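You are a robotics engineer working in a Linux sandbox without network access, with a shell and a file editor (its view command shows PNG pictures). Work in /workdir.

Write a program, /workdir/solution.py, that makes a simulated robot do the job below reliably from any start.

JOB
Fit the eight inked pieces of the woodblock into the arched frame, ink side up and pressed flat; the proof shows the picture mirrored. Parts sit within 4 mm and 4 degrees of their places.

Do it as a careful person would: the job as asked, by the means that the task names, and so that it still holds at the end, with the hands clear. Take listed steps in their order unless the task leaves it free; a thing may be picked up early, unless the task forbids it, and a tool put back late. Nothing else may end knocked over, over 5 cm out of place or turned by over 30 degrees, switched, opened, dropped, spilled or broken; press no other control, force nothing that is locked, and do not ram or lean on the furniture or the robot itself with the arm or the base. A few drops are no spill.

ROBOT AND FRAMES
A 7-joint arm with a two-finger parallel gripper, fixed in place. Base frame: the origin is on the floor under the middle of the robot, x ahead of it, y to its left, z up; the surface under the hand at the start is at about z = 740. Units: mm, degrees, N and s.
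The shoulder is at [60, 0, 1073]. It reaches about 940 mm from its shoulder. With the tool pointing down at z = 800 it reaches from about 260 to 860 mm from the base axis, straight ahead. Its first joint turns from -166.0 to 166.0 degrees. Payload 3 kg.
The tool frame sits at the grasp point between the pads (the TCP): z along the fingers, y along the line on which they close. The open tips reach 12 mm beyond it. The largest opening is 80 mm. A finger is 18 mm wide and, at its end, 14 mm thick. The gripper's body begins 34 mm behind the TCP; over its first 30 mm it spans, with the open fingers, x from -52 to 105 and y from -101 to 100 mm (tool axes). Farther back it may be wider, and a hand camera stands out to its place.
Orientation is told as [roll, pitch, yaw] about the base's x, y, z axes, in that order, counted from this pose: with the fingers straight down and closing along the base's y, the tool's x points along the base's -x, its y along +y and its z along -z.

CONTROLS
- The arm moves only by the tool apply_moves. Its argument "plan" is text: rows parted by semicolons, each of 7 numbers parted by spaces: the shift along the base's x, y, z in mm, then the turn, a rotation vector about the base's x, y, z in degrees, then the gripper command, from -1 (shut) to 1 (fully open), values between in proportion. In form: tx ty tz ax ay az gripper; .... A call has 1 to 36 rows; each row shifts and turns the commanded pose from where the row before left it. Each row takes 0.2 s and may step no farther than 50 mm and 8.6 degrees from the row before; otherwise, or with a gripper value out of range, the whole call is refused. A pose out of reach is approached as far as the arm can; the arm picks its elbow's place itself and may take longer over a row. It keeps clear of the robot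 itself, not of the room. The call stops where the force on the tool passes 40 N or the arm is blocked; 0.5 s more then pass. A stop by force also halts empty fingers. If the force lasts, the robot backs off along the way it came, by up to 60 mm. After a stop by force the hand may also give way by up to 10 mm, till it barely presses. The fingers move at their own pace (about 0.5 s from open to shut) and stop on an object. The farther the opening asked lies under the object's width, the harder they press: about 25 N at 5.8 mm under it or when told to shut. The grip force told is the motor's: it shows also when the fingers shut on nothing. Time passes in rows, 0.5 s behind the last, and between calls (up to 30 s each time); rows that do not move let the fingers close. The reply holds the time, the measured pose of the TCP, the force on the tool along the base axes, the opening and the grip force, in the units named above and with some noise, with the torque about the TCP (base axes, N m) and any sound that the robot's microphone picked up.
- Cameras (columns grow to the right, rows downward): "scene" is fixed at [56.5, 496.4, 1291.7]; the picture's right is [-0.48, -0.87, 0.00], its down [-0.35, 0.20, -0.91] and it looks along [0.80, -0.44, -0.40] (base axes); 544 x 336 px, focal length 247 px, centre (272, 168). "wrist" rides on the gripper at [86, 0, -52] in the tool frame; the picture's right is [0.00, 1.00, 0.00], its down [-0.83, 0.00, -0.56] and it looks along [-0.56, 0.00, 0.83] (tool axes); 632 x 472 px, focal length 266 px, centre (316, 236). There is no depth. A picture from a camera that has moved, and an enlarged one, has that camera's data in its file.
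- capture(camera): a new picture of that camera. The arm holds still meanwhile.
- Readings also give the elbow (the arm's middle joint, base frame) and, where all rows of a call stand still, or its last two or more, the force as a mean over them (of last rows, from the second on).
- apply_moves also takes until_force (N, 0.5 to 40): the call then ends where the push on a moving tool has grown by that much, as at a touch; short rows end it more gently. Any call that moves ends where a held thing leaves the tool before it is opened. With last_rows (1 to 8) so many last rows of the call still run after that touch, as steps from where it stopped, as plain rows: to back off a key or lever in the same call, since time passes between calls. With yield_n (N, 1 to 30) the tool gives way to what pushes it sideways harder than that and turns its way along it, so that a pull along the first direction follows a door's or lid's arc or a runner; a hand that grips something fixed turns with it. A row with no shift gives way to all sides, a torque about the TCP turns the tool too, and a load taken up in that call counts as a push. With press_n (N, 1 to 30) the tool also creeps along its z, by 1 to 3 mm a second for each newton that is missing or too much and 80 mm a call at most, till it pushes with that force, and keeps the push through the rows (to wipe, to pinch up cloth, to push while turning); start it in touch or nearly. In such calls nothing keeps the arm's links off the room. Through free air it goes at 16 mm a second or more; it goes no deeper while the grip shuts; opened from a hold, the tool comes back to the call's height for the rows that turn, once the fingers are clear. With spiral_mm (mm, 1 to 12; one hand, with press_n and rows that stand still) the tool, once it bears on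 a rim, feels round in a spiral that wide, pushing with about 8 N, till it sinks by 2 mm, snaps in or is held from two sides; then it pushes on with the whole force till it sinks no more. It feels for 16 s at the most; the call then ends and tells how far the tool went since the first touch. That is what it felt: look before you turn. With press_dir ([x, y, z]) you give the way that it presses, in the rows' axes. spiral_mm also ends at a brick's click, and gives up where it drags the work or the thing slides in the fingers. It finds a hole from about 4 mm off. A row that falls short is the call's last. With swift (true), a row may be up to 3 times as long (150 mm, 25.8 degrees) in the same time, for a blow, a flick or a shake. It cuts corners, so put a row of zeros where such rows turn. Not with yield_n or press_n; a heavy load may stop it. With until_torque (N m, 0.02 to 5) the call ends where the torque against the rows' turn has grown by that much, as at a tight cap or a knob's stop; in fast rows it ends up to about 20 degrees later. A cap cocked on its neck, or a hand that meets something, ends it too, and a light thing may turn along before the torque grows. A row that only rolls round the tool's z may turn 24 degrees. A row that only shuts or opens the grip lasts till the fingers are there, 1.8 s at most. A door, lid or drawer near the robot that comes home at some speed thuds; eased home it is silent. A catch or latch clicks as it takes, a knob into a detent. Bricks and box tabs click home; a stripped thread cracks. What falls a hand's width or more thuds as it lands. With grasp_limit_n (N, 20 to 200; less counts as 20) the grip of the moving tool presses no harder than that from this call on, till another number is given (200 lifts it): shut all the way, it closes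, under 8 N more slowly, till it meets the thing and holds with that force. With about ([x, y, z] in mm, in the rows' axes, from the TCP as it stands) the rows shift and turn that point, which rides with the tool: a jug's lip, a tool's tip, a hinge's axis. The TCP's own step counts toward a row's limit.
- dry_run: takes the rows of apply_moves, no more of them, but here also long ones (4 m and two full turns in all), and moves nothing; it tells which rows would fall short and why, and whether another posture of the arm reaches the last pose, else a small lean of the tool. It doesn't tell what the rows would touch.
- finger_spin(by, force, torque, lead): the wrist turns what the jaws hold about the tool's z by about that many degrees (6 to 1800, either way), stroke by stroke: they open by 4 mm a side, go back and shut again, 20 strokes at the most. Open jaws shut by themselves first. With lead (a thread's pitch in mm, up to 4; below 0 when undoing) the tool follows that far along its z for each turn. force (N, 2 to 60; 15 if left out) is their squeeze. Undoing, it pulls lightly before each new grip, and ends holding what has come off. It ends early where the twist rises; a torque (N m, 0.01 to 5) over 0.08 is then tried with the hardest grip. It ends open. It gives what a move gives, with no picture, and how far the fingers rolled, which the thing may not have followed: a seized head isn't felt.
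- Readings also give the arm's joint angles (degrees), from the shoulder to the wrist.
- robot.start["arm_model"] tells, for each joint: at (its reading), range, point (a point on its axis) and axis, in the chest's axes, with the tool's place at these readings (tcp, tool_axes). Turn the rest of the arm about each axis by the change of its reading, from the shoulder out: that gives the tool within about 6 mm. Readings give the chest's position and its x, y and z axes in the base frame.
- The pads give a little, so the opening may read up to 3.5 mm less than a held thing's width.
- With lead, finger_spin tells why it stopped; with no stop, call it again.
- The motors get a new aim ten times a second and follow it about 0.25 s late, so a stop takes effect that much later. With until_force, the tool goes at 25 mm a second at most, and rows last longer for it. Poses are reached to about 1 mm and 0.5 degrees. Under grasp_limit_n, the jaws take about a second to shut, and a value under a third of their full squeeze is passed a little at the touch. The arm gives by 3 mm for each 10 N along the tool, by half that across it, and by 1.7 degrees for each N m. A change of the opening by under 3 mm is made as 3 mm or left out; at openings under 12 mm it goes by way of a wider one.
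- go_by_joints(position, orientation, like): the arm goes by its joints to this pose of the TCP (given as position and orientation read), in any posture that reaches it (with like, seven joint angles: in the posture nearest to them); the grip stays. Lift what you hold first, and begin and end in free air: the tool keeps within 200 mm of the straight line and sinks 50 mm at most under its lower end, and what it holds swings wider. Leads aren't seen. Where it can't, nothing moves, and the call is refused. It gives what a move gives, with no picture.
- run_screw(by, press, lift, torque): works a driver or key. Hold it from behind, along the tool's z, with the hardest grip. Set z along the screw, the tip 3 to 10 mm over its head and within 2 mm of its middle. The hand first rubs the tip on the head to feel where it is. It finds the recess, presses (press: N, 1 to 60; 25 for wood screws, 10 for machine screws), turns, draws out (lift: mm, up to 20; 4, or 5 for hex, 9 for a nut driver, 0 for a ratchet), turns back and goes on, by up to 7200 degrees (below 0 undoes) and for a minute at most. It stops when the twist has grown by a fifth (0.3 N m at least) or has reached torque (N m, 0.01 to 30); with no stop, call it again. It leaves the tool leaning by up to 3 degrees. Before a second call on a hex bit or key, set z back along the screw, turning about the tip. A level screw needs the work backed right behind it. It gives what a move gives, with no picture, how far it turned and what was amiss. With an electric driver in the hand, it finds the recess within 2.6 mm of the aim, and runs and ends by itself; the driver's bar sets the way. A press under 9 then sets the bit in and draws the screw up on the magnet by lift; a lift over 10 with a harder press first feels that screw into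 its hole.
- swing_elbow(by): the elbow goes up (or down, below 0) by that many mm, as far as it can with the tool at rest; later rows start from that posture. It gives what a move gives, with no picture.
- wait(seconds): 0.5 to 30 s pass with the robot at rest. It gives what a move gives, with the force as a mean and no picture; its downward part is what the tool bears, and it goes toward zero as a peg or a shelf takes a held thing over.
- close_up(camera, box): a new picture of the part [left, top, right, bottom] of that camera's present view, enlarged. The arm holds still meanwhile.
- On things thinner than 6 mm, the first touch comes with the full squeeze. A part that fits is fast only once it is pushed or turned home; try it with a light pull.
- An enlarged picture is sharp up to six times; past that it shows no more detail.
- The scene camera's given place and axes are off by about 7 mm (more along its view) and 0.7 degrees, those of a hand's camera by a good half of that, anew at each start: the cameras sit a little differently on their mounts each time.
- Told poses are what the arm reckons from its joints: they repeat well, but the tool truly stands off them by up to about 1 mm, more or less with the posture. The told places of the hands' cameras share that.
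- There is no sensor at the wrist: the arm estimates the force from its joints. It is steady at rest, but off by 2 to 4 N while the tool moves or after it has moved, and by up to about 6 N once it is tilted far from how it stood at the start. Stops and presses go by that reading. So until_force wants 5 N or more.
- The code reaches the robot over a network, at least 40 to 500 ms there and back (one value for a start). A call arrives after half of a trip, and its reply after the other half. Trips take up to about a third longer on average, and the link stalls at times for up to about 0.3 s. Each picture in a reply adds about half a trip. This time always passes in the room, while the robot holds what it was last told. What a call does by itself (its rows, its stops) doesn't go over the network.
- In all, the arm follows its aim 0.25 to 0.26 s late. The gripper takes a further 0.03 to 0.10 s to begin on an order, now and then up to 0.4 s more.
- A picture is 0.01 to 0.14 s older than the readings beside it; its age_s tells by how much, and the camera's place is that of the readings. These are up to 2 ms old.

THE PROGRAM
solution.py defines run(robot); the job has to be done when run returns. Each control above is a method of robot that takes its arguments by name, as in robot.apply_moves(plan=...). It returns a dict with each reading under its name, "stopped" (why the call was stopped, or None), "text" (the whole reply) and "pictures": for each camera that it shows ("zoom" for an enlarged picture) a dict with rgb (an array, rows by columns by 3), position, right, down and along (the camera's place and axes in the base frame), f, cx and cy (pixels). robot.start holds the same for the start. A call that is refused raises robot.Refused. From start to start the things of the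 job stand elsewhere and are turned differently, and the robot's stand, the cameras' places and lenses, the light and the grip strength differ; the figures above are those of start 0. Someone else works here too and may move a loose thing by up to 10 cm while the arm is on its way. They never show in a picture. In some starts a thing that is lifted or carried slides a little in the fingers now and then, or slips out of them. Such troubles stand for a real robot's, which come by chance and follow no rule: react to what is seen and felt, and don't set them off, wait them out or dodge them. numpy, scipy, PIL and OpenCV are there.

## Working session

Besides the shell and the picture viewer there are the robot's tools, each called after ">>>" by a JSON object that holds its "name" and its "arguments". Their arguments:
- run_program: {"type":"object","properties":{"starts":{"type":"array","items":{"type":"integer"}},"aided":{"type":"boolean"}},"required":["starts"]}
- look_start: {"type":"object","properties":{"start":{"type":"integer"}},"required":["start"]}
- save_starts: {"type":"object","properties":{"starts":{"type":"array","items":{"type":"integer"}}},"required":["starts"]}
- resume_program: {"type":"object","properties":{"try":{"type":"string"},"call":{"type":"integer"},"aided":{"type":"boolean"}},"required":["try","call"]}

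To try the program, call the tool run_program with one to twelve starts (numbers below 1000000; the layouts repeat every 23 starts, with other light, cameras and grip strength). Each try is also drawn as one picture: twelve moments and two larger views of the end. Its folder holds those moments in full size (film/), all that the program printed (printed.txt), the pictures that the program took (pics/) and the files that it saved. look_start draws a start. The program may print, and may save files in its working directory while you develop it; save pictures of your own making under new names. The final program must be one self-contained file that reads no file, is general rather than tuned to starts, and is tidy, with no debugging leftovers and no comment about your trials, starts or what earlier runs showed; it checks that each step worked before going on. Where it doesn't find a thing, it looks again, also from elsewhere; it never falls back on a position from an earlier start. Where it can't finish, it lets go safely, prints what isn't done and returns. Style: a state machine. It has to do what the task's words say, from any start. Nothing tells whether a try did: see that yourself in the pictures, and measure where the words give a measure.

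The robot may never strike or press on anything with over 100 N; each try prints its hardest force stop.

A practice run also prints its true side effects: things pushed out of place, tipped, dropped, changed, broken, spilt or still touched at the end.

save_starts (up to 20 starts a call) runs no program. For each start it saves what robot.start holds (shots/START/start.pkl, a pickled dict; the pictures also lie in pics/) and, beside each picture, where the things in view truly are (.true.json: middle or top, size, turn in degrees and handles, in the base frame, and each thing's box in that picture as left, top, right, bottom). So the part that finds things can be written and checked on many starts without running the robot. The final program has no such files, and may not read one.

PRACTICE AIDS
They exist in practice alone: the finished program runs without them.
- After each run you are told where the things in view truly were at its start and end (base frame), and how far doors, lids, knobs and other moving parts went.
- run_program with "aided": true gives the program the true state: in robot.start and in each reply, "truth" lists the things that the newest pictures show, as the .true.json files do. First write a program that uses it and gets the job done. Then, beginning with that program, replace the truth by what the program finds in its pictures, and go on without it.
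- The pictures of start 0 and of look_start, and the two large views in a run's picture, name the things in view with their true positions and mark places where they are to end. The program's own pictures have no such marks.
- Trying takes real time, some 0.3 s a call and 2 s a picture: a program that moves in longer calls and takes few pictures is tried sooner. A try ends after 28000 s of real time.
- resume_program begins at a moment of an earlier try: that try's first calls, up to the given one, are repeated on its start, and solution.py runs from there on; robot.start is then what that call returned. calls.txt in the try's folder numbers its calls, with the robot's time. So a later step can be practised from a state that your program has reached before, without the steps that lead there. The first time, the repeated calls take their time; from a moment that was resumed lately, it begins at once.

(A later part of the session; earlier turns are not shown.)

```bash
cd /workdir && wc -l src/*.py && cat src/p1_model.py
```

```text
  272 src/p1_model.py
  275 src/p2_fit.py
  201 src/p3_find.py
  156 src/p4_arm.py
  152 src/p5_grasp.py
  723 src/p6_job.py
   84 src/z_debug.py
 1863 total
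"""Fits the eight inked pieces of the woodblock into their arched frame.

The hand camera finds the frame and the pieces by their outlines. Each piece is
taken near its top, measured again in the fingers, lowered into its place,
pressed flat and checked. Units: mm, degrees, N. Poses are 4 x 4 matrices in the
robot's base frame.
"""
import itertools
from collections import Counter
from dataclasses import dataclass

import cv2
import numpy as np
from scipy import ndimage, optimize, spatial
from scipy.spatial.transform import Rotation

# ------------------------------------------------------------------ the block

# The block as seen from its ink side (the proof, mirrored), counter-clockwise.
ARCH = [(x, 142 - 22 * (x / 100) ** 2) for x in range(100, -101, -25)]
DISC = [(20 + 28 * np.cos(a), 96 + 28 * np.sin(a)) for a in np.linspace(0, np.pi, 9)]
BORDER = [(-100, 0), (100, 0), *ARCH]
OUTLINES = {
    "street": [(-100, 0), (100, 0), (100, 26), (46, 29), (-6, 21), (-52, 21), (-100, 25)],
    "gabled house": [(-100, 25), (-52, 21), (-52, 76), (-76, 97), (-100, 76)],
    "tree": [(46, 29), (100, 26), (100, 80), (91, 93), (75, 99), (58, 94), (46, 80)],
    "stepped house": [(-52, 21), (-6, 21), (-6, 88), (-17, 88), (-17, 101), (-41, 101),
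                      (-41, 88), (-52, 88)],
    "low house": [(-6, 21), (46, 29), (46, 66), (35, 81), (5, 81), (-6, 66)],
    "day sky": [(-100, 77.8), (-97.94, 77.8), (-76, 97), (-54.06, 77.8), (-52, 77.8), (-52, 88),
                (-41, 88), (-41, 101), (-17, 101), (-17, 88), (-6, 88), *DISC[:3:-1],
                (20, 140.9), *ARCH[4:]],
    "evening sky": [(46.33, 82.6), (48.23, 82.6), (58, 94), (75, 99), (91, 93), (98.2, 82.6),
                    (100, 82.6), *ARCH[:4], (20, 140.9), *DISC[4::-1]],
    "sun": [(-6, 68.7), (-4.02, 68.7), (5, 81), (35, 81), (44.02, 68.7), (46, 68.7), (46, 80),
            *DISC, (-6, 88)],
}
# The street's dark ink hardly stands out from its walls, but the light dashes cut into it do.
DASH_PITCH = 10
DASHES = {"street": [(x + 5 * (row % 2), y) for row, y in enumerate((3.85, 8.85, 13.85, 17.85))
                     for x in range(-95, 95, DASH_PITCH)]}
PLAY = 0.3              # each part is cut this far back from the lines above
THICKNESS = 22.0
CHAMFER = 1.5           # round the pieces' undersides and the frame's mouth
MOUTH_DEPTH = 5.0
RIM_WIDTH = 18.0
FRAME_HEIGHT = 20.0
POCKET_DEPTH = 10.6
BOARD_HEIGHT = 12.0     # the frame and most pieces lie on a board

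# ------------------------------------------------------------------- geometry

UP = np.array([0.0, 0.0, 1.0])


def unit(v):
    return v / np.maximum(np.linalg.norm(v, axis=-1, keepdims=True), 1e-12)


def pose_of(position=(0, 0, 0), rotation=np.eye(3)):
    pose = np.eye(4)
    pose[:3, :3], pose[:3, 3] = rotation, position
    return pose


def turn(axis, degrees):
    return Rotation.from_rotvec(unit(np.asarray(axis, float)) * degrees, degrees=True).as_matrix()


def inverse(pose):
    return pose_of(-pose[:3, :3].T @ pose[:3, 3], pose[:3, :3].T)


def apply(pose, points):
    return points @ pose[:3, :3].T + pose[:3, 3]


def shifted(pose, by):
    return pose_of(pose[:3, 3] + by, pose[:3, :3])


def step_between(a, b):
    """The shift and the rotation vector (degrees) that lead from pose a to pose b."""
    spin = Rotation.from_matrix(b[:3, :3] @ a[:3, :3].T).as_rotvec(degrees=True)
    return np.r_[b[:3, 3] - a[:3, 3], spin]


def stepped(pose, step):
    spin = Rotation.from_rotvec(step[3:], degrees=True).as_matrix()
    return pose_of(pose[:3, 3] + step[:3], spin @ pose[:3, :3])


def distance(a, b):
    """How far two poses lie apart: (mm, degrees)."""
    step = step_between(a, b)
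    return np.linalg.norm(step[:3]), np.linalg.norm(step[3:])


def tilt_of(pose):
    return np.degrees(np.arccos(np.clip(pose[2, 2], -1, 1)))


def heading_of(pose):
    return np.degrees(np.arctan2(pose[1, 0] - pose[0, 1], pose[0, 0] + pose[1, 1]))


def levelled(pose, z):
    return pose_of([*pose[:2, 3], z], turn(UP, heading_of(pose)))


def wrapped(degrees, lowest=-180.0):
    return (degrees - lowest) % 360 + lowest


def heights_of(shape, pose):
    return apply(pose, shape.corners)[:, 2]


def at_height(points, z):
    return np.column_stack([points, np.broadcast_to(z, len(points))])


def edge_normals(polygon):
    along = unit(np.roll(polygon, -1, 0) - polygon)
    return np.column_stack([along[:, 1], -along[:, 0]])


def grown(polygon, by):
    after = edge_normals(polygon)
    before = np.roll(after, 1, 0)
    return polygon + by * (before + after) / (1 + (before * after).sum(1))[:, None]


def along_outline(polygon, spacing, margin=0.0):
    """Evenly spread points of a polygon's outline, with their outward normals."""
    points, normals = [], []
    for a, b, normal in zip(polygon, np.roll(polygon, -1, 0), edge_normals(polygon)):
        length = np.linalg.norm(b - a)
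        if length > 2 * margin:
            s = np.linspace(margin, length - margin, int(length / spacing) + 2) / length
            points.append(a + s[:, None] * (b - a))
            normals.append(np.tile(normal, (len(s), 1)))
    return np.vstack(points), np.vstack(normals)


def cross2(a, b):
    return a[..., 0] * b[..., 1] - a[..., 1] * b[..., 0]


def signed_distance(polygon, points):
    """Distance of points from a polygon's outline, negative inside."""
    edge = np.roll(polygon, -1, 0) - polygon
    rel = points[:, None] - polygon
    s = np.clip((rel * edge).sum(2) / (edge * edge).sum(1), 0, 1)
    gap = np.linalg.norm(rel - s[..., None] * edge, axis=2).min(1)
    spans = (rel[..., 1] >= 0) != (rel[..., 1] >= edge[:, 1])
    crossings = (spans & ((cross2(edge, rel) > 0) == (edge[:, 1] > 0))).sum(1)
    return np.where(crossings % 2 == 1, -gap, gap)


def moments_of(shape):
    """Area, centroid and covariance of a polygon or of a mask."""
    m = cv2.moments(shape.astype(np.float32))
    covariance = np.array([[m["mu20"], m["mu11"]], [m["mu11"], m["mu02"]]]) / m["m00"]
    return m["m00"], np.array([m["m10"], m["m01"]]) / m["m00"], covariance


class Prism:
    """A polygon, perhaps with a hole, that reaches from z = -height up to z = 0."""

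    def __init__(self, outline, height, hole=None):
        self.outline, self.height, self.hole = np.asarray(outline, float), height, hole
        self.radius = np.linalg.norm(self.outline, axis=1).max()
        self.corners = np.vstack([at_height(self.outline, z) for z in (0, -height)])

    def plan_distance(self, points):
        gap = signed_distance(self.outline, points)
        return gap if self.hole is None else np.maximum(gap, -signed_distance(self.hole, points))

    def clearance(self, points):
        """About how far points lie from the solid, negative inside."""
        above = np.maximum(points[:, 2], -self.height - points[:, 2])
        return np.maximum(self.plan_distance(points[:, :2]), above)

    def hides(self, eye, points):
        """Which lines of sight from the eye to the points pass through the solid."""
        ray = points - eye
        dz = np.where(abs(ray[:, 2]) < 1e-9, 1e-9, ray[:, 2])
        t = np.sort([-eye[2] / dz, (-self.height - eye[2]) / dz], axis=0)
        first, last = np.maximum(t[0], 0), np.minimum(t[1], 1 - 1 / np.linalg.norm(ray, axis=1))
        start = eye[:2] + ray[:, :2] * first[:, None]
        span = (ray[:, :2] * (last - first)[:, None])[:, None]
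        hidden = self.plan_distance(start) < 0
        for loop in (self.outline, self.hole):
            if loop is not None:
                edge, rel = np.roll(loop, -1, 0) - loop, loop - start[:, None]
                det = cross2(span, edge) + 1e-12
                a, b = cross2(rel, edge) / det, cross2(rel, span) / det
                hidden |= ((a > 0) & (a < 1) & (b > 0) & (b < 1)).any(1)
        return hidden & (last > first)


# The guises of an edge: one of its faces is seen, both are, or both are with the ink down.
OUTLINE, CREASE, REAR_CREASE = 1, 2, 4


class Shape(Prism):
    """A prism with sample points on the edges that a camera can find.

    Each point has the normals of the two faces that meet there, and says in which
    guise it serves a rough fit (by colours) and a fine one (by sharp changes).
    """

    def __init__(self, outline, height, hole=None, chamfer=0.0):
        super().__init__(outline, height, hole)
        self.core = Prism(outline, height - chamfer, hole)      # what may hide its own edges
        self.points, self.tangents, self.face_a, self.face_b, self.dashes = np.zeros((5, 0, 3))
        self.rough, self.fine = np.zeros((2, 0), int)

    def add_edges(self, points, tangents, face_a, face_b, rough=0, fine=OUTLINE):
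        for name, rows in (("points", points), ("tangents", tangents),
                           ("face_a", face_a), ("face_b", face_b)):
            rows = np.broadcast_to(rows, points.shape)
            setattr(self, name, np.vstack([getattr(self, name), rows]))
        self.rough = np.r_[self.rough, np.full(len(points), rough)]
        self.fine = np.r_[self.fine, np.full(len(points), fine)]

    def add_ring(self, polygon, z, face_a, face_b, spacing, **guises):
        """An edge round a polygon; the faces' normals are given as (outward, upward)."""
        points, normals = along_outline(polygon, spacing, margin=1.2)
        faces = [unit(at_height(normals * out, up)) for out, up in (face_a, face_b)]
        self.add_edges(at_height(points, z), np.cross(UP, at_height(normals, 0)), *faces, **guises)


def piece_shape(name):
    """The shape of a piece about the centroid of its ink face, and its home in the frame."""
    outline = grown(np.array(OUTLINES[name], float), -PLAY)
    centre = moments_of(outline)[1]
    shape = Shape(outline - centre, THICKNESS, chamfer=CHAMFER)
    shape.add_ring(shape.outline, 0, (0, 1), (1, 0), 1.5,
                   rough=OUTLINE | CREASE, fine=OUTLINE | CREASE)
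    shape.add_ring(shape.outline, CHAMFER - THICKNESS, (1, 0), (1, -1), 3,
                   fine=OUTLINE | REAR_CREASE)
    shape.add_ring(grown(shape.outline, -CHAMFER), -THICKNESS, (1, -1), (0, -1), 3)
    normals = at_height(edge_normals(shape.outline), 0)
    heights = np.linspace(4 - THICKNESS, -2, 5)
    for corner, before, after in zip(shape.outline, np.roll(normals, 1, 0), normals):
        if cross2(before, after) > 0:
            shape.add_edges(at_height(np.tile(corner, (5, 1)), heights), UP, before, after)
    shape.dashes = at_height(np.reshape(DASHES.get(name, ()), (-1, 2)) - centre, 0)
    shape.home = pose_of([*(centre - FRAME_MIDDLE), THICKNESS - POCKET_DEPTH])
    return shape


def frame_shape():
    """The shape of the frame about its middle at the rim's height."""
    border = np.array(BORDER, float) - FRAME_MIDDLE
    wall, slope = grown(border, PLAY), (-MOUTH_DEPTH, CHAMFER)
    shape = Shape(grown(border, RIM_WIDTH), FRAME_HEIGHT, hole=grown(wall, CHAMFER))
    shape.add_ring(shape.outline, 0, (0, 1), (1, 0), 3, rough=OUTLINE, fine=OUTLINE | CREASE)
    shape.add_ring(shape.outline, -FRAME_HEIGHT, (1, 0), (0, -1), 3, rough=OUTLINE)
    shape.add_ring(shape.hole, 0, (0, 1), slope, 3, rough=OUTLINE, fine=OUTLINE | CREASE)
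    shape.add_ring(wall, -MOUTH_DEPTH, slope, (-1, 0), 3, rough=OUTLINE)
    # The floor mirrors the walls, which blurs its edge.
    shape.add_ring(wall, -POCKET_DEPTH, (0, 1), (-1, 0), 3, rough=CREASE, fine=0)
    return shape


FRAME_MIDDLE = np.array([0.0, 71.0])
FRAME = frame_shape()
PIECES = {name: piece_shape(name) for name in OUTLINES}
SHAPES = {"frame": FRAME, **PIECES}
```

```bash
cd /workdir && cat src/p2_fit.py
```

```text
# ------------------------------------------------------- pictures and fitting

FINGER_WIDTH, FINGER_TIP = 18.0, 12.0
PALM = -34.0            # the gripper's body begins here on the tool's z
POINT_WEIGHT = 0.1      # neighbouring points of an edge err alike, so each counts for little

# How far a thing is likely to lie from where it is expected, see fit().
FREE = (15, 15, 15, 10, 10, 10)
RESTING = (15, 15, 15, 0.3, 0.3, 10)
LEVEL = (5, 5, 0.3, 0.1, 0.1, 3)
NEAR = (5, 5, 5, 3, 3, 3)


def hand_solids(tool, opening):
    """The fingers and the palm, a little enlarged, as (prism, pose) pairs."""
    finger = np.array([(-1, 14), (-1, -14), (8, -45), (42, -45), (38, -28), (18, -6), (16, 14)])
    finger = finger + (opening / 2, 0)
    sideways = np.array([[0, 0, 1], [1, 0, 0], [0, 1, 0]])
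    solids = [(Prism(finger * (side, 1), 26), tool @ pose_of([13, 0, 0], sideways))
              for side in (1, -1)]
    palm = Prism([(-52, -101), (34, -101), (34, 101), (-52, 101)], 60)
    return solids + [(palm, tool @ pose_of([0, 0, PALM + 3]))]


def log_colour(rgb):
    """Redness, yellowness and brightness, each as a logarithm."""
    r, g, b = np.moveaxis(np.log(np.maximum(rgb, 0) + 8), -1, 0)
    return np.stack([r - g, g - b, (r + g + b) / 3], -1)


class View:
    """A picture of the hand camera, with the pose of the tool that took it."""

    def __init__(self, picture, tool, mount, opening):
        self.rgb = np.asarray(picture["rgb"], np.float32)
        self.f = picture["f"]
        self.centre = np.array([picture["cx"], picture["cy"]]) - 0.5
        self.size = np.array(self.rgb.shape[1::-1])
        self.tool, self.mount = tool, mount
        self.hand = hand_solids(tool, opening)

    @property
    def pose(self):
        return self.tool @ self.mount

    @property
    def eye(self):
        return self.pose[:3, 3]

    def project(self, points):
        local = apply(inverse(self.pose), points)
        return local[..., :2] / np.maximum(local[..., 2:], 1) * self.f + self.centre

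    def rays(self, pixels):
        return unit(at_height((pixels - self.centre) / self.f, 1)) @ self.pose[:3, :3].T

    def planes(self, pixels, along):
        """The normals of the planes through the eye and lines of the picture."""
        return unit(np.cross(self.rays(pixels), self.rays(pixels + along)))

    def mm_per_px(self, points):
        return apply(inverse(self.pose), points)[..., 2] / self.f

    def tolerance(self, points):
        """How many pixels beside these points their images may lie."""
        return np.maximum(0.8, 0.35 / self.mm_per_px(points))

    def facing(self, pose):
        """The cosine of the angle under which the top of a thing in this pose is seen."""
        return pose[:3, 2] @ unit(self.eye - pose[:3, 3])

    def sample(self, pixels, image=None):
        image = self.rgb if image is None else image
        return cv2.remap(image, pixels.astype(np.float32), None, cv2.INTER_LINEAR,
                         borderMode=cv2.BORDER_REPLICATE)

    def sees(self, points, solids=()):
        pixels = self.project(points)
        seen = ((pixels > 3) & (pixels < self.size - 4)).all(1)
        for solid, pose in (*self.hand, *solids):
            back = inverse(pose)
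            seen[seen] = ~solid.hides(apply(back, self.eye), apply(back, points[seen]))
        return seen


class EdgeProbe:
    """The edge points of a shape that a view shows, each with a search line across it."""

    def __init__(self, view, shape, pose, solids, rough=False):
        rotation = pose[:3, :3]
        points = apply(pose, shape.points)
        sight = unit(view.eye - points)
        a, b = ((faces @ rotation.T * sight).sum(1) for faces in (shape.face_a, shape.face_b))
        crease = CREASE if pose[2, 2] > -0.6 else 0 if rough else REAR_CREASE
        guise = np.where(a * b < 0, OUTLINE, np.where(np.minimum(a, b) > 0, crease, 0))
        use = guise & (shape.rough if rough and view.facing(pose) > 0.15 else shape.fine) > 0
        self.wanted = use.sum()
        use[use] = view.sees(points[use], [(shape.core, pose), *solids])
        self.view, self.points, self.rough = view, points[use], rough
        self.trust = np.where((guise & shape.rough)[use] > 0, 1.0, 0.4)
        self.telling = (guise & (shape.rough | OUTLINE))[use] > 0       # the others may not show
        # A chamfer may be as dark as the shadow beyond it; then its inner edge shows instead.
        chamfered = ((shape.fine & REAR_CREASE > 0) & (b > 0))[use]
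        self.leeway = chamfered * CHAMFER / view.mm_per_px(self.points)
        self.pixels = view.project(self.points)
        self.along, outward = (view.project(self.points + 0.2 * way[use] @ rotation.T) - self.pixels
                               for way in (shape.tangents, shape.face_b))
        self.along = unit(self.along)
        self.across = self.along[:, ::-1] * (1, -1)
        self.across *= np.where((outward * self.across).sum(1) < 0, -1, 1)[:, None]

    def profiles(self, offsets):
        line = self.pixels[:, None] + self.across[:, None] * offsets[:, None]
        return np.mean([self.view.sample(line + self.along[:, None] * s) for s in (-1, 0, 1)], 0)

    def by_colours(self, reach):
        """Where each line passes from the shape's colours to those around it."""
        s = np.linspace(-1.5, 1.5, 37)
        offsets = s * reach
        cells = (log_colour(self.profiles(offsets)) + (1.0, 1.0, -2)) * (11, 11, 7)
        cells = np.ravel_multi_index(np.moveaxis(cells.astype(int), -1, 0), (28,) * 3, mode="clip")
        shares = []
        for weight in (np.clip(-s, 0, 1), np.clip(s, 0, 1)):
            counts = np.bincount(cells.ravel(), np.tile(weight, len(cells)), 28 ** 3)
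            shares.append(ndimage.gaussian_filter(counts.reshape((28,) * 3), 0.7).ravel()[cells])
        inside = (shares[0] - shares[1]) / (shares[0] + shares[1] + 1e-6)
        gain = ndimage.correlate1d(inside, np.r_[np.ones(6), 0, -np.ones(6)] / 12, axis=1)
        best = (gain - 0.1 * s ** 2)[:, 6:-6].argmax(1) + 6
        return offsets[best], gain[np.arange(len(best)), best] > 0.25

    def by_gradient(self, reach):
        """Where the sharpest change of colour lies on each line, to a fraction of a pixel."""
        offsets = np.arange(-reach - 3, reach + 3.01, 0.5)
        profiles = self.profiles(offsets)
        slope = np.linalg.norm(ndimage.gaussian_filter1d(profiles, 1.4, 1, order=1), axis=2) * 2
        left, middle, right = slope[:, 4:-6], slope[:, 5:-5], slope[:, 6:-4]
        offsets = offsets[5:-5]
        peaks = np.where((middle >= left) & (middle > right), middle, 0)
        best = (peaks * np.exp(-0.5 * (offsets / reach) ** 2)).argmax(1)
        pick = np.arange(len(best)), best
        bend = np.minimum(left[pick] - 2 * middle[pick] + right[pick], -1e-6)
        found = peaks[pick] > 1.5 + 0.025 * profiles.mean((1, 2))
        offsets = offsets[best] + np.where(found, 0.25 * (left[pick] - right[pick]) / bend, 0)
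        return offsets - np.clip(offsets, -self.leeway, 0), found

    def clues(self, reach):
        """Rows of (point, normal of a plane through the eye in which it is seen, trust)."""
        offsets, found = (self.by_colours if self.rough else self.by_gradient)(reach)
        planes = self.view.planes(self.pixels + self.across * offsets[:, None], self.along)
        return np.column_stack([self.points, planes, self.trust])[found]

    def hits(self):
        """Rows of (the picture has the point where it should be, the point must show)."""
        offsets, found = self.by_gradient(2.5)
        return np.c_[found & (abs(offsets) < self.view.tolerance(self.points)), self.telling]


class DashProbe:
    """The dashes in a shape's ink that a view shows, and the light spot that lies nearest each."""

    WORTH = 12          # of a dash, in edge points
    PATCH = np.mgrid[-4.5:4.6:0.5, -2:2.1:0.25, :1].reshape(3, -1).T

    def __init__(self, view, shape, pose, solids):
        dashes = shape.dashes[view.sees(apply(pose, shape.dashes), solids)
                              & (view.facing(pose) > 0.4)]
        self.view, self.points, self.wanted = view, apply(pose, dashes), 0
        if len(dashes):
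            light = view.sample(view.project(apply(pose, dashes[:, None] + self.PATCH))).mean(2)
            ground, peak = np.percentile(light, (40, 100), axis=1, keepdims=True)
            weight = np.maximum(light - 0.6 * ground - 0.4 * peak, 1e-6)
            spots = dashes + weight @ self.PATCH / weight.sum(1, keepdims=True)
            self.pixels = view.project(apply(pose, spots))
            self.found = (peak > 1.4 * ground + 5)[:, 0] & ((weight > 0.01).mean(1) < 0.35)

    def clues(self, _):
        return np.vstack([np.column_stack([self.points, self.view.planes(self.pixels, way),
                                           np.full(len(self.points), self.WORTH)])[self.found]
                          for way in np.eye(2)])

    def hits(self):
        miss = np.linalg.norm(self.pixels - self.view.project(self.points), axis=1)
        hits = self.found & (miss < self.view.tolerance(self.points))
        return np.repeat(np.c_[hits, np.ones_like(hits)], self.WORTH, axis=0)


@dataclass
class Fit:
    pose: np.ndarray
    match: float = 0.0      # the share of the visible edges and dashes that the picture bears out
    seen: float = 0.0       # the share of the edges that nothing hides
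    support: float = 0.0    # like match, but also of the faint edges, which need not show

    def good(self, match=0.7, seen=0.3):
        return self.match >= match and self.seen >= seen


def best_of(fits):
    return max(fits, key=lambda found: found.match)


def probes_of(parts, pose, view, solids, rough=False):
    placed, probes = [(shape, pose @ offset) for shape, offset in parts], []
    for i, (shape, at) in enumerate(placed):
        others = [*solids, *placed[:i], *placed[i + 1:]]
        probes.append(EdgeProbe(view, shape, at, others, rough))
        if len(shape.dashes) and not rough:
            probes.append(DashProbe(view, shape, at, others))
    return probes


def judge(parts, pose, view, solids=()):
    """How well a view bears out a rigid group of (shape, relative pose) parts in a pose."""
    probes = probes_of(parts, pose, view, solids)
    rows = [probe.hits() for probe in probes if len(probe.points)]
    hits, telling = np.vstack([(False, True), *rows]).T
    shown, wanted = np.sum([(len(probe.points), probe.wanted) for probe in probes if probe.wanted]
                           + [(0, 1)], axis=0)
    return Fit(pose, hits[telling].mean(), shown / wanted, hits.mean())


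def counted_off(shape, pose, view, solids):
    """The pose, or that one dash further either way if the ends of the rows speak for it."""
    def votes(shift):
        probe = DashProbe(view, shape, pose @ pose_of([shift, 0, 0]), solids)
        hits = probe.hits()[::probe.WORTH, 0] if len(probe.points) else np.zeros(0)
        return (2 * hits - 1).sum() - 2.5 * bool(shift)

    return pose @ pose_of([max((0, -DASH_PITCH, DASH_PITCH), key=votes), 0, 0])


def fit(parts, pose, view, give, slack, solids=(), anchor=None):
    """Lays a rigid group of (shape, relative pose) parts on what a view shows.

    The pose may be off by slack mm at first. give tells how far it is likely to lie
    from the anchor pose: mm along the base's axes, and degrees about them.
    """
    anchor = pose if anchor is None else anchor
    stiffness = np.diag(1 / np.square(give))
    slack_px = slack * view.f / np.linalg.norm(pose[:3, 3] - view.eye)
    rough = [r for r in slack_px * np.array([1, 1, 0.7, 0.5, 0.35, 0.25, 0.15]) if r > 2.5]
    for stage, reach in enumerate(rough + [2.5, 2.0, 1.5]):
        is_rough = stage < len(rough)
        clues = [probe.clues(reach) for probe in probes_of(parts, pose, view, solids, is_rough)
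                 if len(probe.points) > 5]
        if sum(map(len, clues)) < 15:
            return Fit(pose)
        points, normals, trust = np.hsplit(np.vstack(clues), (3, 6))
        local = apply(inverse(pose), points)
        noise = view.mm_per_px(points) * reach * (0.3 if is_rough else 0.2)
        for _ in range(5):
            points = apply(pose, local)
            miss = (normals * (points - view.eye)).sum(1)
            weight = POINT_WEIGHT * trust[:, 0] / (noise ** 2 + miss ** 2)
            slope = np.hstack([normals, np.radians(np.cross(points - pose[:3, 3], normals))])
            pull = stiffness @ step_between(pose, anchor) - slope.T @ (weight * miss)
            pose = stepped(pose, np.linalg.solve(slope.T * weight @ slope + stiffness, pull))
    if len(parts[0][0].dashes):
        pose = counted_off(parts[0][0], pose, view, solids)
    return judge(parts, pose, view, solids)


def best_fit(parts, pose, view, solids=(), give=FREE):
    """The best of some fits that begin at a pose, or a little nearer to the eye or farther."""
    sight, best = unit(pose[:3, 3] - view.eye), Fit(pose)
    for slack, depth in ((2, 0), (0, 0), (4, 0), (4, -7), (4, 7), (7, 0)):
        found = fit(parts, shifted(pose, depth * sight), view, give, slack, solids, anchor=pose)
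        best = best_of([best, found])
        if best.match > 0.88:
            break
    return best


def alone(shape):
    return [(shape, np.eye(4))]
```

```bash
cd /workdir && cat src/p3_find.py
```

```text
# -------------------------------------------------------------- finding things

# Colours as log_colour gives them, less the colour of the bare table.
COLOURS = {
    "street": (-0.06, -0.17, -0.70), "gabled house": (0.78, -0.02, -0.40),
    "tree": (-0.53, 0.34, -0.40), "stepped house": (0.02, 0.50, 0.10),
    "low house": (0.28, -0.66, -0.30), "day sky": (-0.46, -0.59, -0.25),
    "evening sky": (0.30, -0.25, 0.15), "sun": (0.37, 0.42, -0.05),
    "dark wood": (0.35, 0.20, -0.95), "light wood": (0.24, 0.12, -0.20),
}
WOOD = "wood"           # of the frame, and of the pieces' walls and backs
WALL, INK, BACK, FLOOR = 1, 2, 3, 4     # the parts of a sketch
FALLEN = 45.0           # a piece that leans more than this is not taken by its walls
EDGE_ON = 0.25          # seen more flatly than this, ink cannot be told from back
UPSIDE_DOWN = pose_of([0, 0, -THICKNESS], turn((1, 0, 0), 180))


def table_colour(view):
    colours = log_colour(view.rgb[::4, ::4]).reshape(-1, 3)
    woody = ((colours > (-0.02, 0.03, 4.0)) & (colours < (0.32, 0.45, 9.0))).all(1)
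    return np.median(colours[woody], 0) if woody.mean() > 0.05 else np.array([0.14, 0.2, 4.9])


def colour_shares(rgb, table):
    """For each pixel, how likely it is to show each of the COLOURS."""
    colours = log_colour(rgb) - table
    spread = np.array([0.07, 0.07, 0.3], np.float32)
    scaled = (colours / spread).astype(np.float32)
    likeness = {}
    for name, colour in COLOURS.items():
        axis = np.array(colour, np.float32) / spread
        strength = np.clip(scaled @ axis / (axis @ axis), 0.65, 1.25)
        likeness[name] = np.exp(-0.5 * ((scaled - strength[..., None] * axis) ** 2).sum(-1))
    # The street is as grey as a shadow; its light dashes tell it from one.
    light = colours[..., 2].astype(np.float32)
    ground = cv2.morphologyEx(light, cv2.MORPH_OPEN, np.ones((4, 4)))
    dashes = cv2.medianBlur(cv2.blur(light - ground, (3, 3)), 5)
    grey = np.exp(-0.5 * (((colours[..., :2] - (-0.02, -0.1)) / 0.09) ** 2).sum(-1))
    likeness["street"] = 5 * grey * np.clip(dashes / 0.06 - 0.7, 0, 1) * np.clip(-4 * ground, 0, 1)
    total = sum(likeness.values()) + np.exp(-0.5 * ((scaled * (1, 1, 0.5)) ** 2).sum(-1)) + 0.01
    # Where the red channel is burnt out, orange looks yellow.
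    likeness["sun"] += likeness["stepped house"] * (rgb[..., 0] > 247)
    likeness[WOOD] = likeness.pop("dark wood") + likeness.pop("light wood")
    return {name: (value / total).astype(np.float32) for name, value in likeness.items()}


class Chart:
    """A view redrawn as a square map of a level round a centre, sorted by colours."""

    STEP = 1.5

    def __init__(self, view, centre, half):
        self.view, self.centre = view, np.asarray(centre, float)
        self.middle = int(half / self.STEP)
        ticks = np.arange(-self.middle, self.middle + 1) * self.STEP
        grid = np.dstack(np.meshgrid(ticks, ticks, 0.0)) + self.centre
        blur = max(0.3, 0.35 * self.STEP * view.f / np.linalg.norm(self.centre - view.eye))
        rgb = view.sample(view.project(grid), cv2.GaussianBlur(view.rgb, (0, 0), blur))
        coarse = grid[::4, ::4]
        seen = view.sees(coarse.reshape(-1, 3)).reshape(coarse.shape[:2])
        self.seen = np.kron(seen, np.ones((4, 4), np.float32))[:len(ticks), :len(ticks)]
        self.shares = colour_shares(rgb, table_colour(view))

    def place_of(self, column, row):
        return self.centre + np.array([column - self.middle, row - self.middle, 0]) * self.STEP

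    def unexplained(self, solids):
        """Where the chart is seen, and no known thing shows its wood."""
        known = np.zeros(self.seen.shape, bool)
        for solid in solids:
            known |= np.isin(self.sketch(*solid, self.middle), (WALL, BACK))
        return self.seen * ~ndimage.binary_dilation(known)

    def patches(self, colour, shape, solids):
        """The middles of a colour's patches that are about as big as the shape, best first."""
        # The table looks much like wood where it lies in shade.
        seen, sure = (self.unexplained(solids), 0.78) if colour == WOOD else (self.seen, 0.5)
        mask = (self.shares[colour] * seen > sure).astype(np.uint8)
        mask = cv2.morphologyEx(mask, cv2.MORPH_CLOSE, np.ones((3, 3)))
        labels, _ = ndimage.label(ndimage.binary_opening(mask, np.ones((5, 5))))
        wanted = np.linalg.eigvalsh(moments_of(shape.outline)[2])
        found = []
        for label, box in enumerate(ndimage.find_objects(labels), 1):
            _, middle, spread = moments_of(labels[box] == label)
            ratios = np.sqrt(np.linalg.eigvalsh(spread) / wanted) * self.STEP
            if 0.3 < ratios.min() and ratios.max() < 1.7 and 0.2 < ratios.prod() < 1.9:
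                place = self.place_of(*middle + (box[1].start, box[0].start))
                found.append((abs(np.log(ratios)).sum(), place))
        return [place for _, place in sorted(found, key=lambda patch: patch[0])]

    def share(self, colour, shape, pose):
        """How much of the face that a piece would show in this pose has a colour."""
        face = np.isin(self.sketch(shape, pose, self.middle), (INK, BACK)) * self.seen
        return (face * self.shares[colour]).sum() / max(face.sum(), 1)

    def shows_face(self, name, pose):
        """Whether a piece shows its ink, or its back, as it would in this pose."""
        facing = self.view.facing(pose)
        ink, wood = (self.share(colour, PIECES[name], pose) for colour in (name, WOOD))
        return abs(facing) < EDGE_ON or (ink > wood) == (facing > 0)

    def sketch(self, shape, pose, reach):
        """A map of the parts that the shape would show in this pose."""
        eye = self.view.eye

        def drawn(polygon, z):
            rays = apply(pose, at_height(polygon, z)) - eye
            points = (eye + rays * (self.centre[2] - eye[2]) / rays[:, 2:] - self.centre)[:, :2]
            return np.round(points / self.STEP + reach).astype(np.int32)

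        top, bottom = drawn(shape.outline, 0), drawn(shape.outline, -shape.height)
        mask = np.zeros((2 * reach + 1,) * 2, np.uint8)
        for wall in np.stack([top, np.roll(top, 1, 0), np.roll(bottom, 1, 0), bottom], 1):
            cv2.fillConvexPoly(mask, wall, WALL)
        if shape.hole is not None:
            cv2.fillPoly(mask, [top], WALL)
            return cv2.fillPoly(mask, [drawn(shape.hole, -POCKET_DEPTH / 2)], FLOOR)
        if self.view.facing(pose) > 0:
            return cv2.fillPoly(mask, [top], INK)
        return cv2.fillPoly(mask, [bottom], BACK)

    def guesses(self, name, stances, solids=(), least=60.0):
        """The (score, pose) pairs, from stances at any heading, that best cover its colours."""
        shape = SHAPES[name]
        reach = min(int((shape.radius + shape.height) / self.STEP), self.middle)
        wood = (2 * self.shares[WOOD] - 1) * self.unexplained(solids)
        layers = [(wood, np.float32([0, 1, 0, 1, -0.3]))]
        if name in PIECES:
            layers.append(((3 * self.shares[name] - 1) * self.seen, np.float32([0, 0, 1, 0, 0])))
        found, best = [], []
        for stance in stances:
            for heading in np.linspace(0, 360, int(shape.radius * 0.8), endpoint=False):
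                pose = pose_of(self.centre, turn(UP, heading)) @ stance
                sketch = self.sketch(shape, pose, reach)
                scores = sum(cv2.matchTemplate(image, weights[sketch], cv2.TM_CCORR)
                             for image, weights in layers if weights[sketch].any())
                _, score, _, (column, row) = cv2.minMaxLoc(scores)
                shift = self.place_of(column + reach, row + reach) - self.centre
                found.append((score, shifted(pose, shift)))
        for score, pose in sorted(found, key=lambda guess: -guess[0]):
            least = max(least, 0.75 * score)
            if score >= least and all(distance(pose, other)[1] > 20 for _, other in best):
                best.append((score, pose))
        return best[:max(5, 2 * len(stances) - 4)]


def side_stances_of(shape):
    """The ways in which a piece stands on its side, about a chart's centre."""
    hull = shape.outline[spatial.ConvexHull(shape.outline).vertices]
    return [pose_of([0, 0, a @ out - THICKNESS], [np.cross(UP, [*out, 0]), -UP, [*-out, 0]])
            for a, b, out in zip(hull, np.roll(hull, -1, 0), edge_normals(hull))
            if a @ (b - a) < 0 < b @ (b - a)]


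def stances_of(shape, crowded):
    """The ways in which a thing can lie about a chart's centre, the likeliest first.

    They come in groups, each with how far over the usual level it is looked for.
    In a crowded place a piece may also lie on other things, or lean steeply.
    """
    def leaning(angle):
        axes = [turn(UP, heading)[:, 0] for heading in range(0, 360, 60)]
        return [pose_of([0, 0, -THICKNESS * angle / 180], turn(axis, angle)) for axis in axes]

    upright = [np.eye(4)]
    if shape is FRAME:
        return [(0, upright)]
    fallen = [UPSIDE_DOWN, *side_stances_of(shape)]
    groups = [(0, upright), (0, leaning(22)), (0, fallen), (15, leaning(158))]
    return groups + crowded * [(33, upright + fallen), (20, leaning(128)), (20, leaning(52))]


def possible(shape, pose, solids):
    """Whether a piece can lie like this among other things, of which the frame is the first."""
    points = apply(pose, at_height(along_outline(shape.outline, 3)[0], -THICKNESS / 2))
    height = heights_of(shape, pose).min() - heights_of(*solids[0]).min()
    return -BOARD_HEIGHT - 8 < height < 70 and all(
        (solid.clearance(apply(inverse(at), points)) < -1).mean() < 0.25 for solid, at in solids)


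def recognise(name, view, near, spread, solids=()):
    """Finds the thing within spread mm of a place in a view; gives its pose, or None."""
    shape, parts, sight = SHAPES[name], alone(SHAPES[name]), unit(view.eye - near)
    crowded = any(np.linalg.norm(at[:3, 3] - near) < solid.radius + 40 for solid, at in solids)
    best, least = Fit(np.eye(4)), 60.0
    for rise, stances in stances_of(shape, crowded):
        chart = Chart(view, near + rise * sight, shape.radius + shape.height + spread)
        for score, pose in chart.guesses(name, stances, solids, least):
            least = max(least, 0.75 * score)
            found = fit(parts, pose, view, FREE, 4, solids)
            if 0.35 < found.match < 0.88:
                steady = fit(parts, pose, view, RESTING, 4, solids)
                found = best_of([found, *(best_fit(parts, start, view, solids)
                                          for start in (pose, best_of([found, steady]).pose))])
            if shape is FRAME or (found.seen > 0.6 and chart.shows_face(name, found.pose)
                                  and possible(shape, found.pose, solids)):
                best = best_of([best, found])
        if best.match > 0.85:
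            break
    # Fallen pieces are more easily mistaken.
    return best.pose if best.good(0.7 if tilt_of(best.pose) < FALLEN else 0.8) else None
```

```bash
cd /workdir && cat src/p4_arm.py src/p5_grasp.py
```

```text
# --------------------------------------------------------------------- the arm

DOWN = np.diag([-1.0, 1.0, -1.0])       # the tool's axes at orientation 0, 0, 0
FULL_OPENING = 80.0
SMALLEST_STEP = np.array([1, 1, 1, 0.5, 0.5, 0.5])
WRIST_RANGE = (-104.0, 192.0)           # of the hand's heading, counted from straight outward
WRIST_BACK, WRIST_OFFSET, WRIST_REACH = 207.0, 88.0, 712.0


class Interrupted(Exception):
    """A move ended early: the hand met something, or lost what it held."""


def hand_rotation(heading, pitch=0.0):
    return turn(UP, heading) @ turn((0, 1, 0), pitch) @ DOWN


def backed_off(tool, by):
    return shifted(tool, -by * tool[:3, 2])


class Arm:
    """Moves the tool to poses, works the jaws and takes pictures."""

    def __init__(self, robot):
        start, camera = robot.start, robot.start["pictures"]["wrist"]
        self.robot, self.reading, self.jaws = robot, start, FULL_OPENING
        self.shoulder = np.add(start["chest position"], start["arm_model"]["point"][0])
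        axes = np.column_stack([camera[axis] for axis in ("right", "down", "along")])
        axes = Rotation.from_matrix(axes).as_matrix()
        self.mount = inverse(self.tool) @ pose_of(camera["position"], axes)

    @property
    def tool(self):
        spin = Rotation.from_euler("xyz", self.reading["orientation"], degrees=True)
        return pose_of(self.reading["position"], spin.as_matrix() @ DOWN)

    @property
    def opening(self):
        return self.reading["gripper_width"]

    def polar(self, place):
        """Distance and bearing of a place from the shoulder, in plan."""
        x, y = place[:2] - self.shoulder[:2]
        return np.hypot(x, y), np.degrees(np.arctan2(y, x))

    def place_at(self, radius, bearing, z):
        return np.r_[self.shoulder[:2] + turn(UP, bearing)[:2, 0] * radius, z]

    def reaches(self, tool):
        """Whether the wrist can be where this pose needs it, and can turn that far."""
        x, y, z = apply(inverse(tool), self.shoulder)
        stretch = np.hypot(np.hypot(x, y) - WRIST_OFFSET, z + WRIST_BACK)
        twist = wrapped(np.degrees(np.arctan2(y, x)), WRIST_RANGE[0])
        return stretch < WRIST_REACH and twist < WRIST_RANGE[1]

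    def send(self, steps, **options):
        """Runs rows of steps; tells why they were stopped, if they were."""
        jaws = 2 * self.jaws / FULL_OPENING - 1
        rows = [" ".join(f"{value:.3f}" for value in (*step, jaws)) for step in steps]
        for first in range(0, len(rows), 36):
            self.reading = self.robot.apply_moves(plan="; ".join(rows[first:first + 36]), **options)
            if self.reading["stopped"]:
                break
        return self.reading["stopped"]

    def follow(self, *poses, pace=40.0, **options):
        """Goes straight from pose to pose, by pace mm a row at most, and comes to rest."""
        steps, path = [], [self.tool, *poses]
        for a, b in zip(path, path[1:]):
            mm, degrees = distance(a, b)
            count = int(max(mm / pace, degrees / min(pace, 8.4))) + 1
            steps += [step_between(a, b) / count] * count
        stopped = self.send([*steps, np.zeros(6)], **options)
        if stopped:
            raise Interrupted(stopped)

    def rise(self, by, pace=15.0):
        self.follow(shifted(self.tool, by * UP), pace=pace)

    def travel(self, goal, height):
        """Goes round the base, not below a height, turning the hand the way its wrist can."""
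        ends = []
        for pose in (self.tool, goal):
            radius, bearing = self.polar(pose[:3, 3])
            upright = pose[:3, :3] @ DOWN
            heading = bearing + wrapped(heading_of(upright) - bearing, np.mean(WRIST_RANGE) - 180)
            lean = Rotation.from_matrix(upright @ turn(UP, -heading)).as_rotvec(degrees=True)
            ends.append(np.r_[radius, bearing, max(pose[2, 3], height), heading, lean])
        change = ends[1] - ends[0]
        change[1] *= np.radians(max(ends[0][0], ends[1][0]))
        count = int(max(np.linalg.norm(change[:3]) / 38, np.linalg.norm(change[3:]) / 8))
        path = [stepped(pose_of(self.place_at(*way[:3]), hand_rotation(way[3])),
                        np.r_[0, 0, 0, way[4:]]) for way in np.linspace(*ends, count + 2)]
        self.follow(*path, goal)

    @property
    def wound_up(self):
        """Whether the upper arm has turned far about itself, as it may near the base."""
        return abs(self.reading["joint angles"][2]) > 70

    def unwind(self):
        """Takes up the posture with the upper arm straight; the tool stays where it is."""
        like = list(self.reading["joint angles"])
        like[:3], like[4] = (self.polar(self.tool[:3, 3])[1], 10, 0), 0
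        try:
            self.reading = self.robot.go_by_joints(position=self.reading["position"], like=like,
                                                   orientation=self.reading["orientation"])
        except self.robot.Refused as reason:
            print(f"The arm keeps its posture: {reason}")

    def settle(self, goal):
        """Gets as near to a pose as the arm's smallest steps allow."""
        self.follow(goal, pace=15)
        for _ in range(3):
            step = np.round(step_between(self.tool, goal) / SMALLEST_STEP * 0.9) * SMALLEST_STEP
            if not step.any():
                break
            self.follow(stepped(self.tool, step))

    def feel(self, shift, force, pace=1.0):
        """Shifts the tool slowly till it meets a force; gives the length that is left."""
        goal = self.tool[:3, 3] + shift
        count = max(1, round(np.linalg.norm(shift) / pace))
        self.send([np.r_[shift, 0, 0, 0] / count] * count, until_force=force)
        return (goal - self.tool[:3, 3]) @ unit(shift)

    def bear_down(self, force):
        """Presses along the tool, which is in touch, with a force."""
        self.send([np.zeros(6)] * 4, press_n=force)

    def set_jaws(self, opening):
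        self.jaws = float(np.clip(opening, 0, FULL_OPENING))
        self.send([np.zeros(6)] * 3)

    def viewpoint(self, target, away, twist=0.0, pitch=25.0):
        """The tool's pose that aims the camera at a target; it leans outward if it must."""
        for lean in np.arange(pitch, -40, -10):
            rotation = hand_rotation(self.polar(target)[1] + twist, lean)
            tool = pose_of(target - rotation @ apply(self.mount, away * UP), rotation)
            if twist or self.reaches(tool):
                break
        return tool

    def look(self):
        picture = self.robot.capture(camera="wrist")["pictures"]["wrist"]
        return View(picture, self.tool, self.mount, self.opening)

    def look_closer(self, view, target, radius):
        """Enlarges the part of the present view that lies round a target."""
        height = 2 * radius * view.f / apply(inverse(view.pose), target)[2]
        size = view.size * np.clip(height / view.size[1], 1 / 6, 1)
        corner = np.clip(view.project(target) - size / 2, 0, view.size - size)
        box = [int(edge) for edge in (*corner, *(corner + size))]
        picture = self.robot.close_up(camera="wrist", box=box)["pictures"]["zoom"]
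        return View(picture, self.tool, self.mount, self.opening)
# ---------------------------------------------------------------------- grasps

JAW_ROOM = 6.0          # between each open finger and the piece
HEADROOM = 8.0          # between the palm and the board
PRE_TIP = 22.0          # a piece is tipped this far in the jaws before a finger pushes it over
LAST_RESORT = 40.0      # the cost of a grasp that only serves to move a piece aside
PALM_POINTS = np.array([(x, y, z) for x in np.linspace(-52, 105, 8) for z in (PALM, PALM - 30)
                        for y in np.linspace(-101, 101, 11) if x < 45 or abs(y) < 45])


@dataclass
class Grasp:
    hold: np.ndarray        # the tool's pose in the piece's axes
    width: float
    cost: float
    roll: float = 0.0       # the pads may meet the piece a little askew
    tip: float = 0.0        # a fallen piece is set down tipped by this angle,
    way: tuple = (0, 0, 0)  # along this one of its own directions

    def __post_init__(self):
        self.hold = self.hold @ pose_of(rotation=turn((1, 0, 0), self.roll))
        self.opening = min(self.width + 2 * JAW_ROOM + 0.3 * abs(self.roll), FULL_OPENING)


def pinches_of(shape):
    """Where parallel pads hold an outline so that it neither turns nor squeezes out.

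    Gives (cost, middle, heading, width) rows; the jaws close across the heading.
    """
    points, _ = along_outline(shape.outline, 0.25)
    headings, offsets = np.arange(-2, 182, 2), np.arange(-26, 27, 2)
    low, high = np.zeros((2, len(headings), len(offsets)))
    for i, heading in enumerate(headings):
        along, across = (points @ turn(UP, heading)[:2, :2]).T
        under = abs(along - offsets[:, None]) < FINGER_WIDTH / 2
        low[i], high[i] = np.where(under, across, 99).min(1), np.where(under, across, -99).max(1)
    width = high - low
    pinches = []
    for i, j in np.argwhere((width[1:-1, 1:-1] > 15) & (width[1:-1, 1:-1] < FULL_OPENING - 8)) + 1:
        slips = (width[i, j] - width[i, [j - 1, j + 1]].min()) / 2
        turns = (width[i, j] - width[[i - 1, i + 1], j].min()) / np.radians(2)
        steps = max(abs(np.diff(side[i, j - 1:j + 2])).max() for side in (low, high)) / 2
        if slips < 0.25 and turns < 3 and steps < 0.5:
            middle = turn(UP, headings[i])[:2, :2] @ (offsets[j], (low[i, j] + high[i, j]) / 2)
            cost = 0.15 * abs(offsets[j]) + 0.2 * turns + 8 * slips + 4 * steps + 0.02 * width[i, j]
            pinches.append((cost, middle, headings[i], width[i, j]))
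    chosen = []
    for pinch in sorted(pinches, key=lambda p: p[0]):
        if all(abs(wrapped(2 * (pinch[2] - other[2]))) > 20
               or np.linalg.norm(pinch[1] - other[1]) > 5 for other in chosen):
            chosen.append(pinch)
    return chosen


def hold_of(middle, heading, pitch, depth):
    """The tool's pose for a pinch that reaches so deep down the walls."""
    rotation = hand_rotation(heading, pitch)
    tips = np.r_[middle, 4 * abs(np.sin(np.radians(pitch))) - depth]
    return pose_of(tips - FINGER_TIP * rotation[:, 2], rotation)


def grasps_of(pinches):
    """The ways to take a piece by its walls from the ink side."""
    grasps = []
    for (cost, middle, heading, width), flip, pitch, roll, depth in itertools.product(
            pinches, (0, 180), range(-32, 33, 8), (0, -1, 1, -2, 2), (9, 6)):
        roll *= np.degrees(np.arctan(3 / width))
        cost += 0.15 * abs(pitch) + 0.02 * abs(roll) * width + (9 - depth)
        grasps.append(Grasp(hold_of(middle, heading + flip, pitch, depth), width, cost, roll))
    return grasps


def face_grasps_of(shape, pose):
    """The ways to take a piece that stands on its side: from above, by its two faces."""
    up = unit(pose[2, :3] * (1, 1, 0))
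    along = np.cross(up, UP)
    points = at_height(along_outline(shape.outline, 1)[0], 0)
    grasps = []
    for offset, side, pitch in itertools.product((0, -12, 12), (1, -1), (0, -20, 20)):
        top = (points @ up)[abs(points @ along - offset) < 5].max()
        tips = offset * along + (top - 9) * up - THICKNESS / 2 * UP
        rotation = np.column_stack([side * along, side * UP, -up]) @ turn((0, 1, 0), pitch)
        hold = pose_of(tips - FINGER_TIP * rotation[:, 2], rotation)
        roll = side * np.clip(90 - tilt_of(pose), -15, 15)
        grasps.append(Grasp(hold, THICKNESS, 0.1 * (abs(offset) + abs(pitch)), roll, PRE_TIP, -UP))
    return grasps


def back_grasps_of(shape, pinches):
    """The ways to take a piece that lies on its ink, and to stand it on a side.

    A narrow one is tipped along the jaws' line. A wide one is taken near one end, with
    the hand leaning, and stood on the other end.
    """
    feet = np.array([-stance[2, :3] for stance in side_stances_of(shape)])
    grasps = []
    for (cost, middle, heading, width), flip in itertools.product(pinches, (0, 180)):
        holds = {pitch: UPSIDE_DOWN @ hold_of(middle * (1, -1), flip - heading, pitch, 9)
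                 for pitch in (0, -26, -20, 36, 46)}
        grasps.append(Grasp(holds[0], width, cost + LAST_RESORT))
        across = holds[0][:3, 1]
        if np.ptp(shape.corners @ across) < 35:
            grasps += [Grasp(holds[0], width, cost + (shape.corners @ way).max(), 0, PRE_TIP, way)
                       for way in (across, -across)]
            continue
        for pitch, tip in ((-26, 86), (-20, 80), (36, 80), (46, 80), (46, 92)):
            way = unit(holds[pitch][:3, 2] * (1, 1, 0))
            grasp = Grasp(holds[pitch], width, 0.3 * cost + 0.2 * (92 - tip), 0, tip, way)
            fall = heights_of(shape, landing_of(shape, UPSIDE_DOWN, grasp)).min()
            grasp.cost += 0.5 * fall + 50 * (1 - (feet @ way).max())
            if grasp.cost < 15:
                grasps.append(grasp)
    return grasps


def resting(shape, pose):
    """The pose, turned by the least angle to one in which the piece rests on level ground."""
    ups = [UP, -UP, *(stance[2, :3] for stance in side_stances_of(shape))]
    up = pose[:3, :3] @ max(ups, key=pose[2, :3].dot)
    angle = np.degrees(np.arccos(min(up[2], 1)))
    return stepped(pose, np.r_[0, 0, 0, angle * unit(np.cross(up, UP))])


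def tipped(shape, pose, way, angle):
    """The pose after the piece has tipped along a way over its lowest edge."""
    corners = apply(pose, shape.corners)
    edge = corners[(corners @ (way - 30 * UP)).argmax()]
    return pose_of(edge, turn(np.cross(UP, way), angle)) @ shifted(pose, -edge)


def landing_of(shape, pose, grasp):
    """The pose, over the ground at z = 0, in which a fallen piece is let go of."""
    pose = resting(shape, pose)
    pose = tipped(shape, pose, pose[:3, :3] @ grasp.way, grasp.tip)
    palm = apply(pose @ grasp.hold, PALM_POINTS)[:, 2].min() - HEADROOM - 1
    return shifted(pose, -min(heights_of(shape, pose).min(), palm) * UP)


def finger_points(opening):
    """Points on the surface of both fingers, in the tool's axes."""
    section = [(0, 12), (7, 12), (14, 12), (0, 4), (15, 4), (17, -6), (27, -17), (37, -28)]
    return np.array([(x, side * (opening / 2 + y), z) for y, z in section for side in (-1, 1)
                     for x in np.linspace(-0.5, 0.5, 3) * FINGER_WIDTH])


def room_for(points, solids):
    """The least distance between the points and the solids."""
    return min([solid.clearance(apply(inverse(pose), points)).min() for solid, pose in solids
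                if np.linalg.norm(points - pose[:3, 3], axis=1).min() < solid.radius + 40],
               default=20.0)
```

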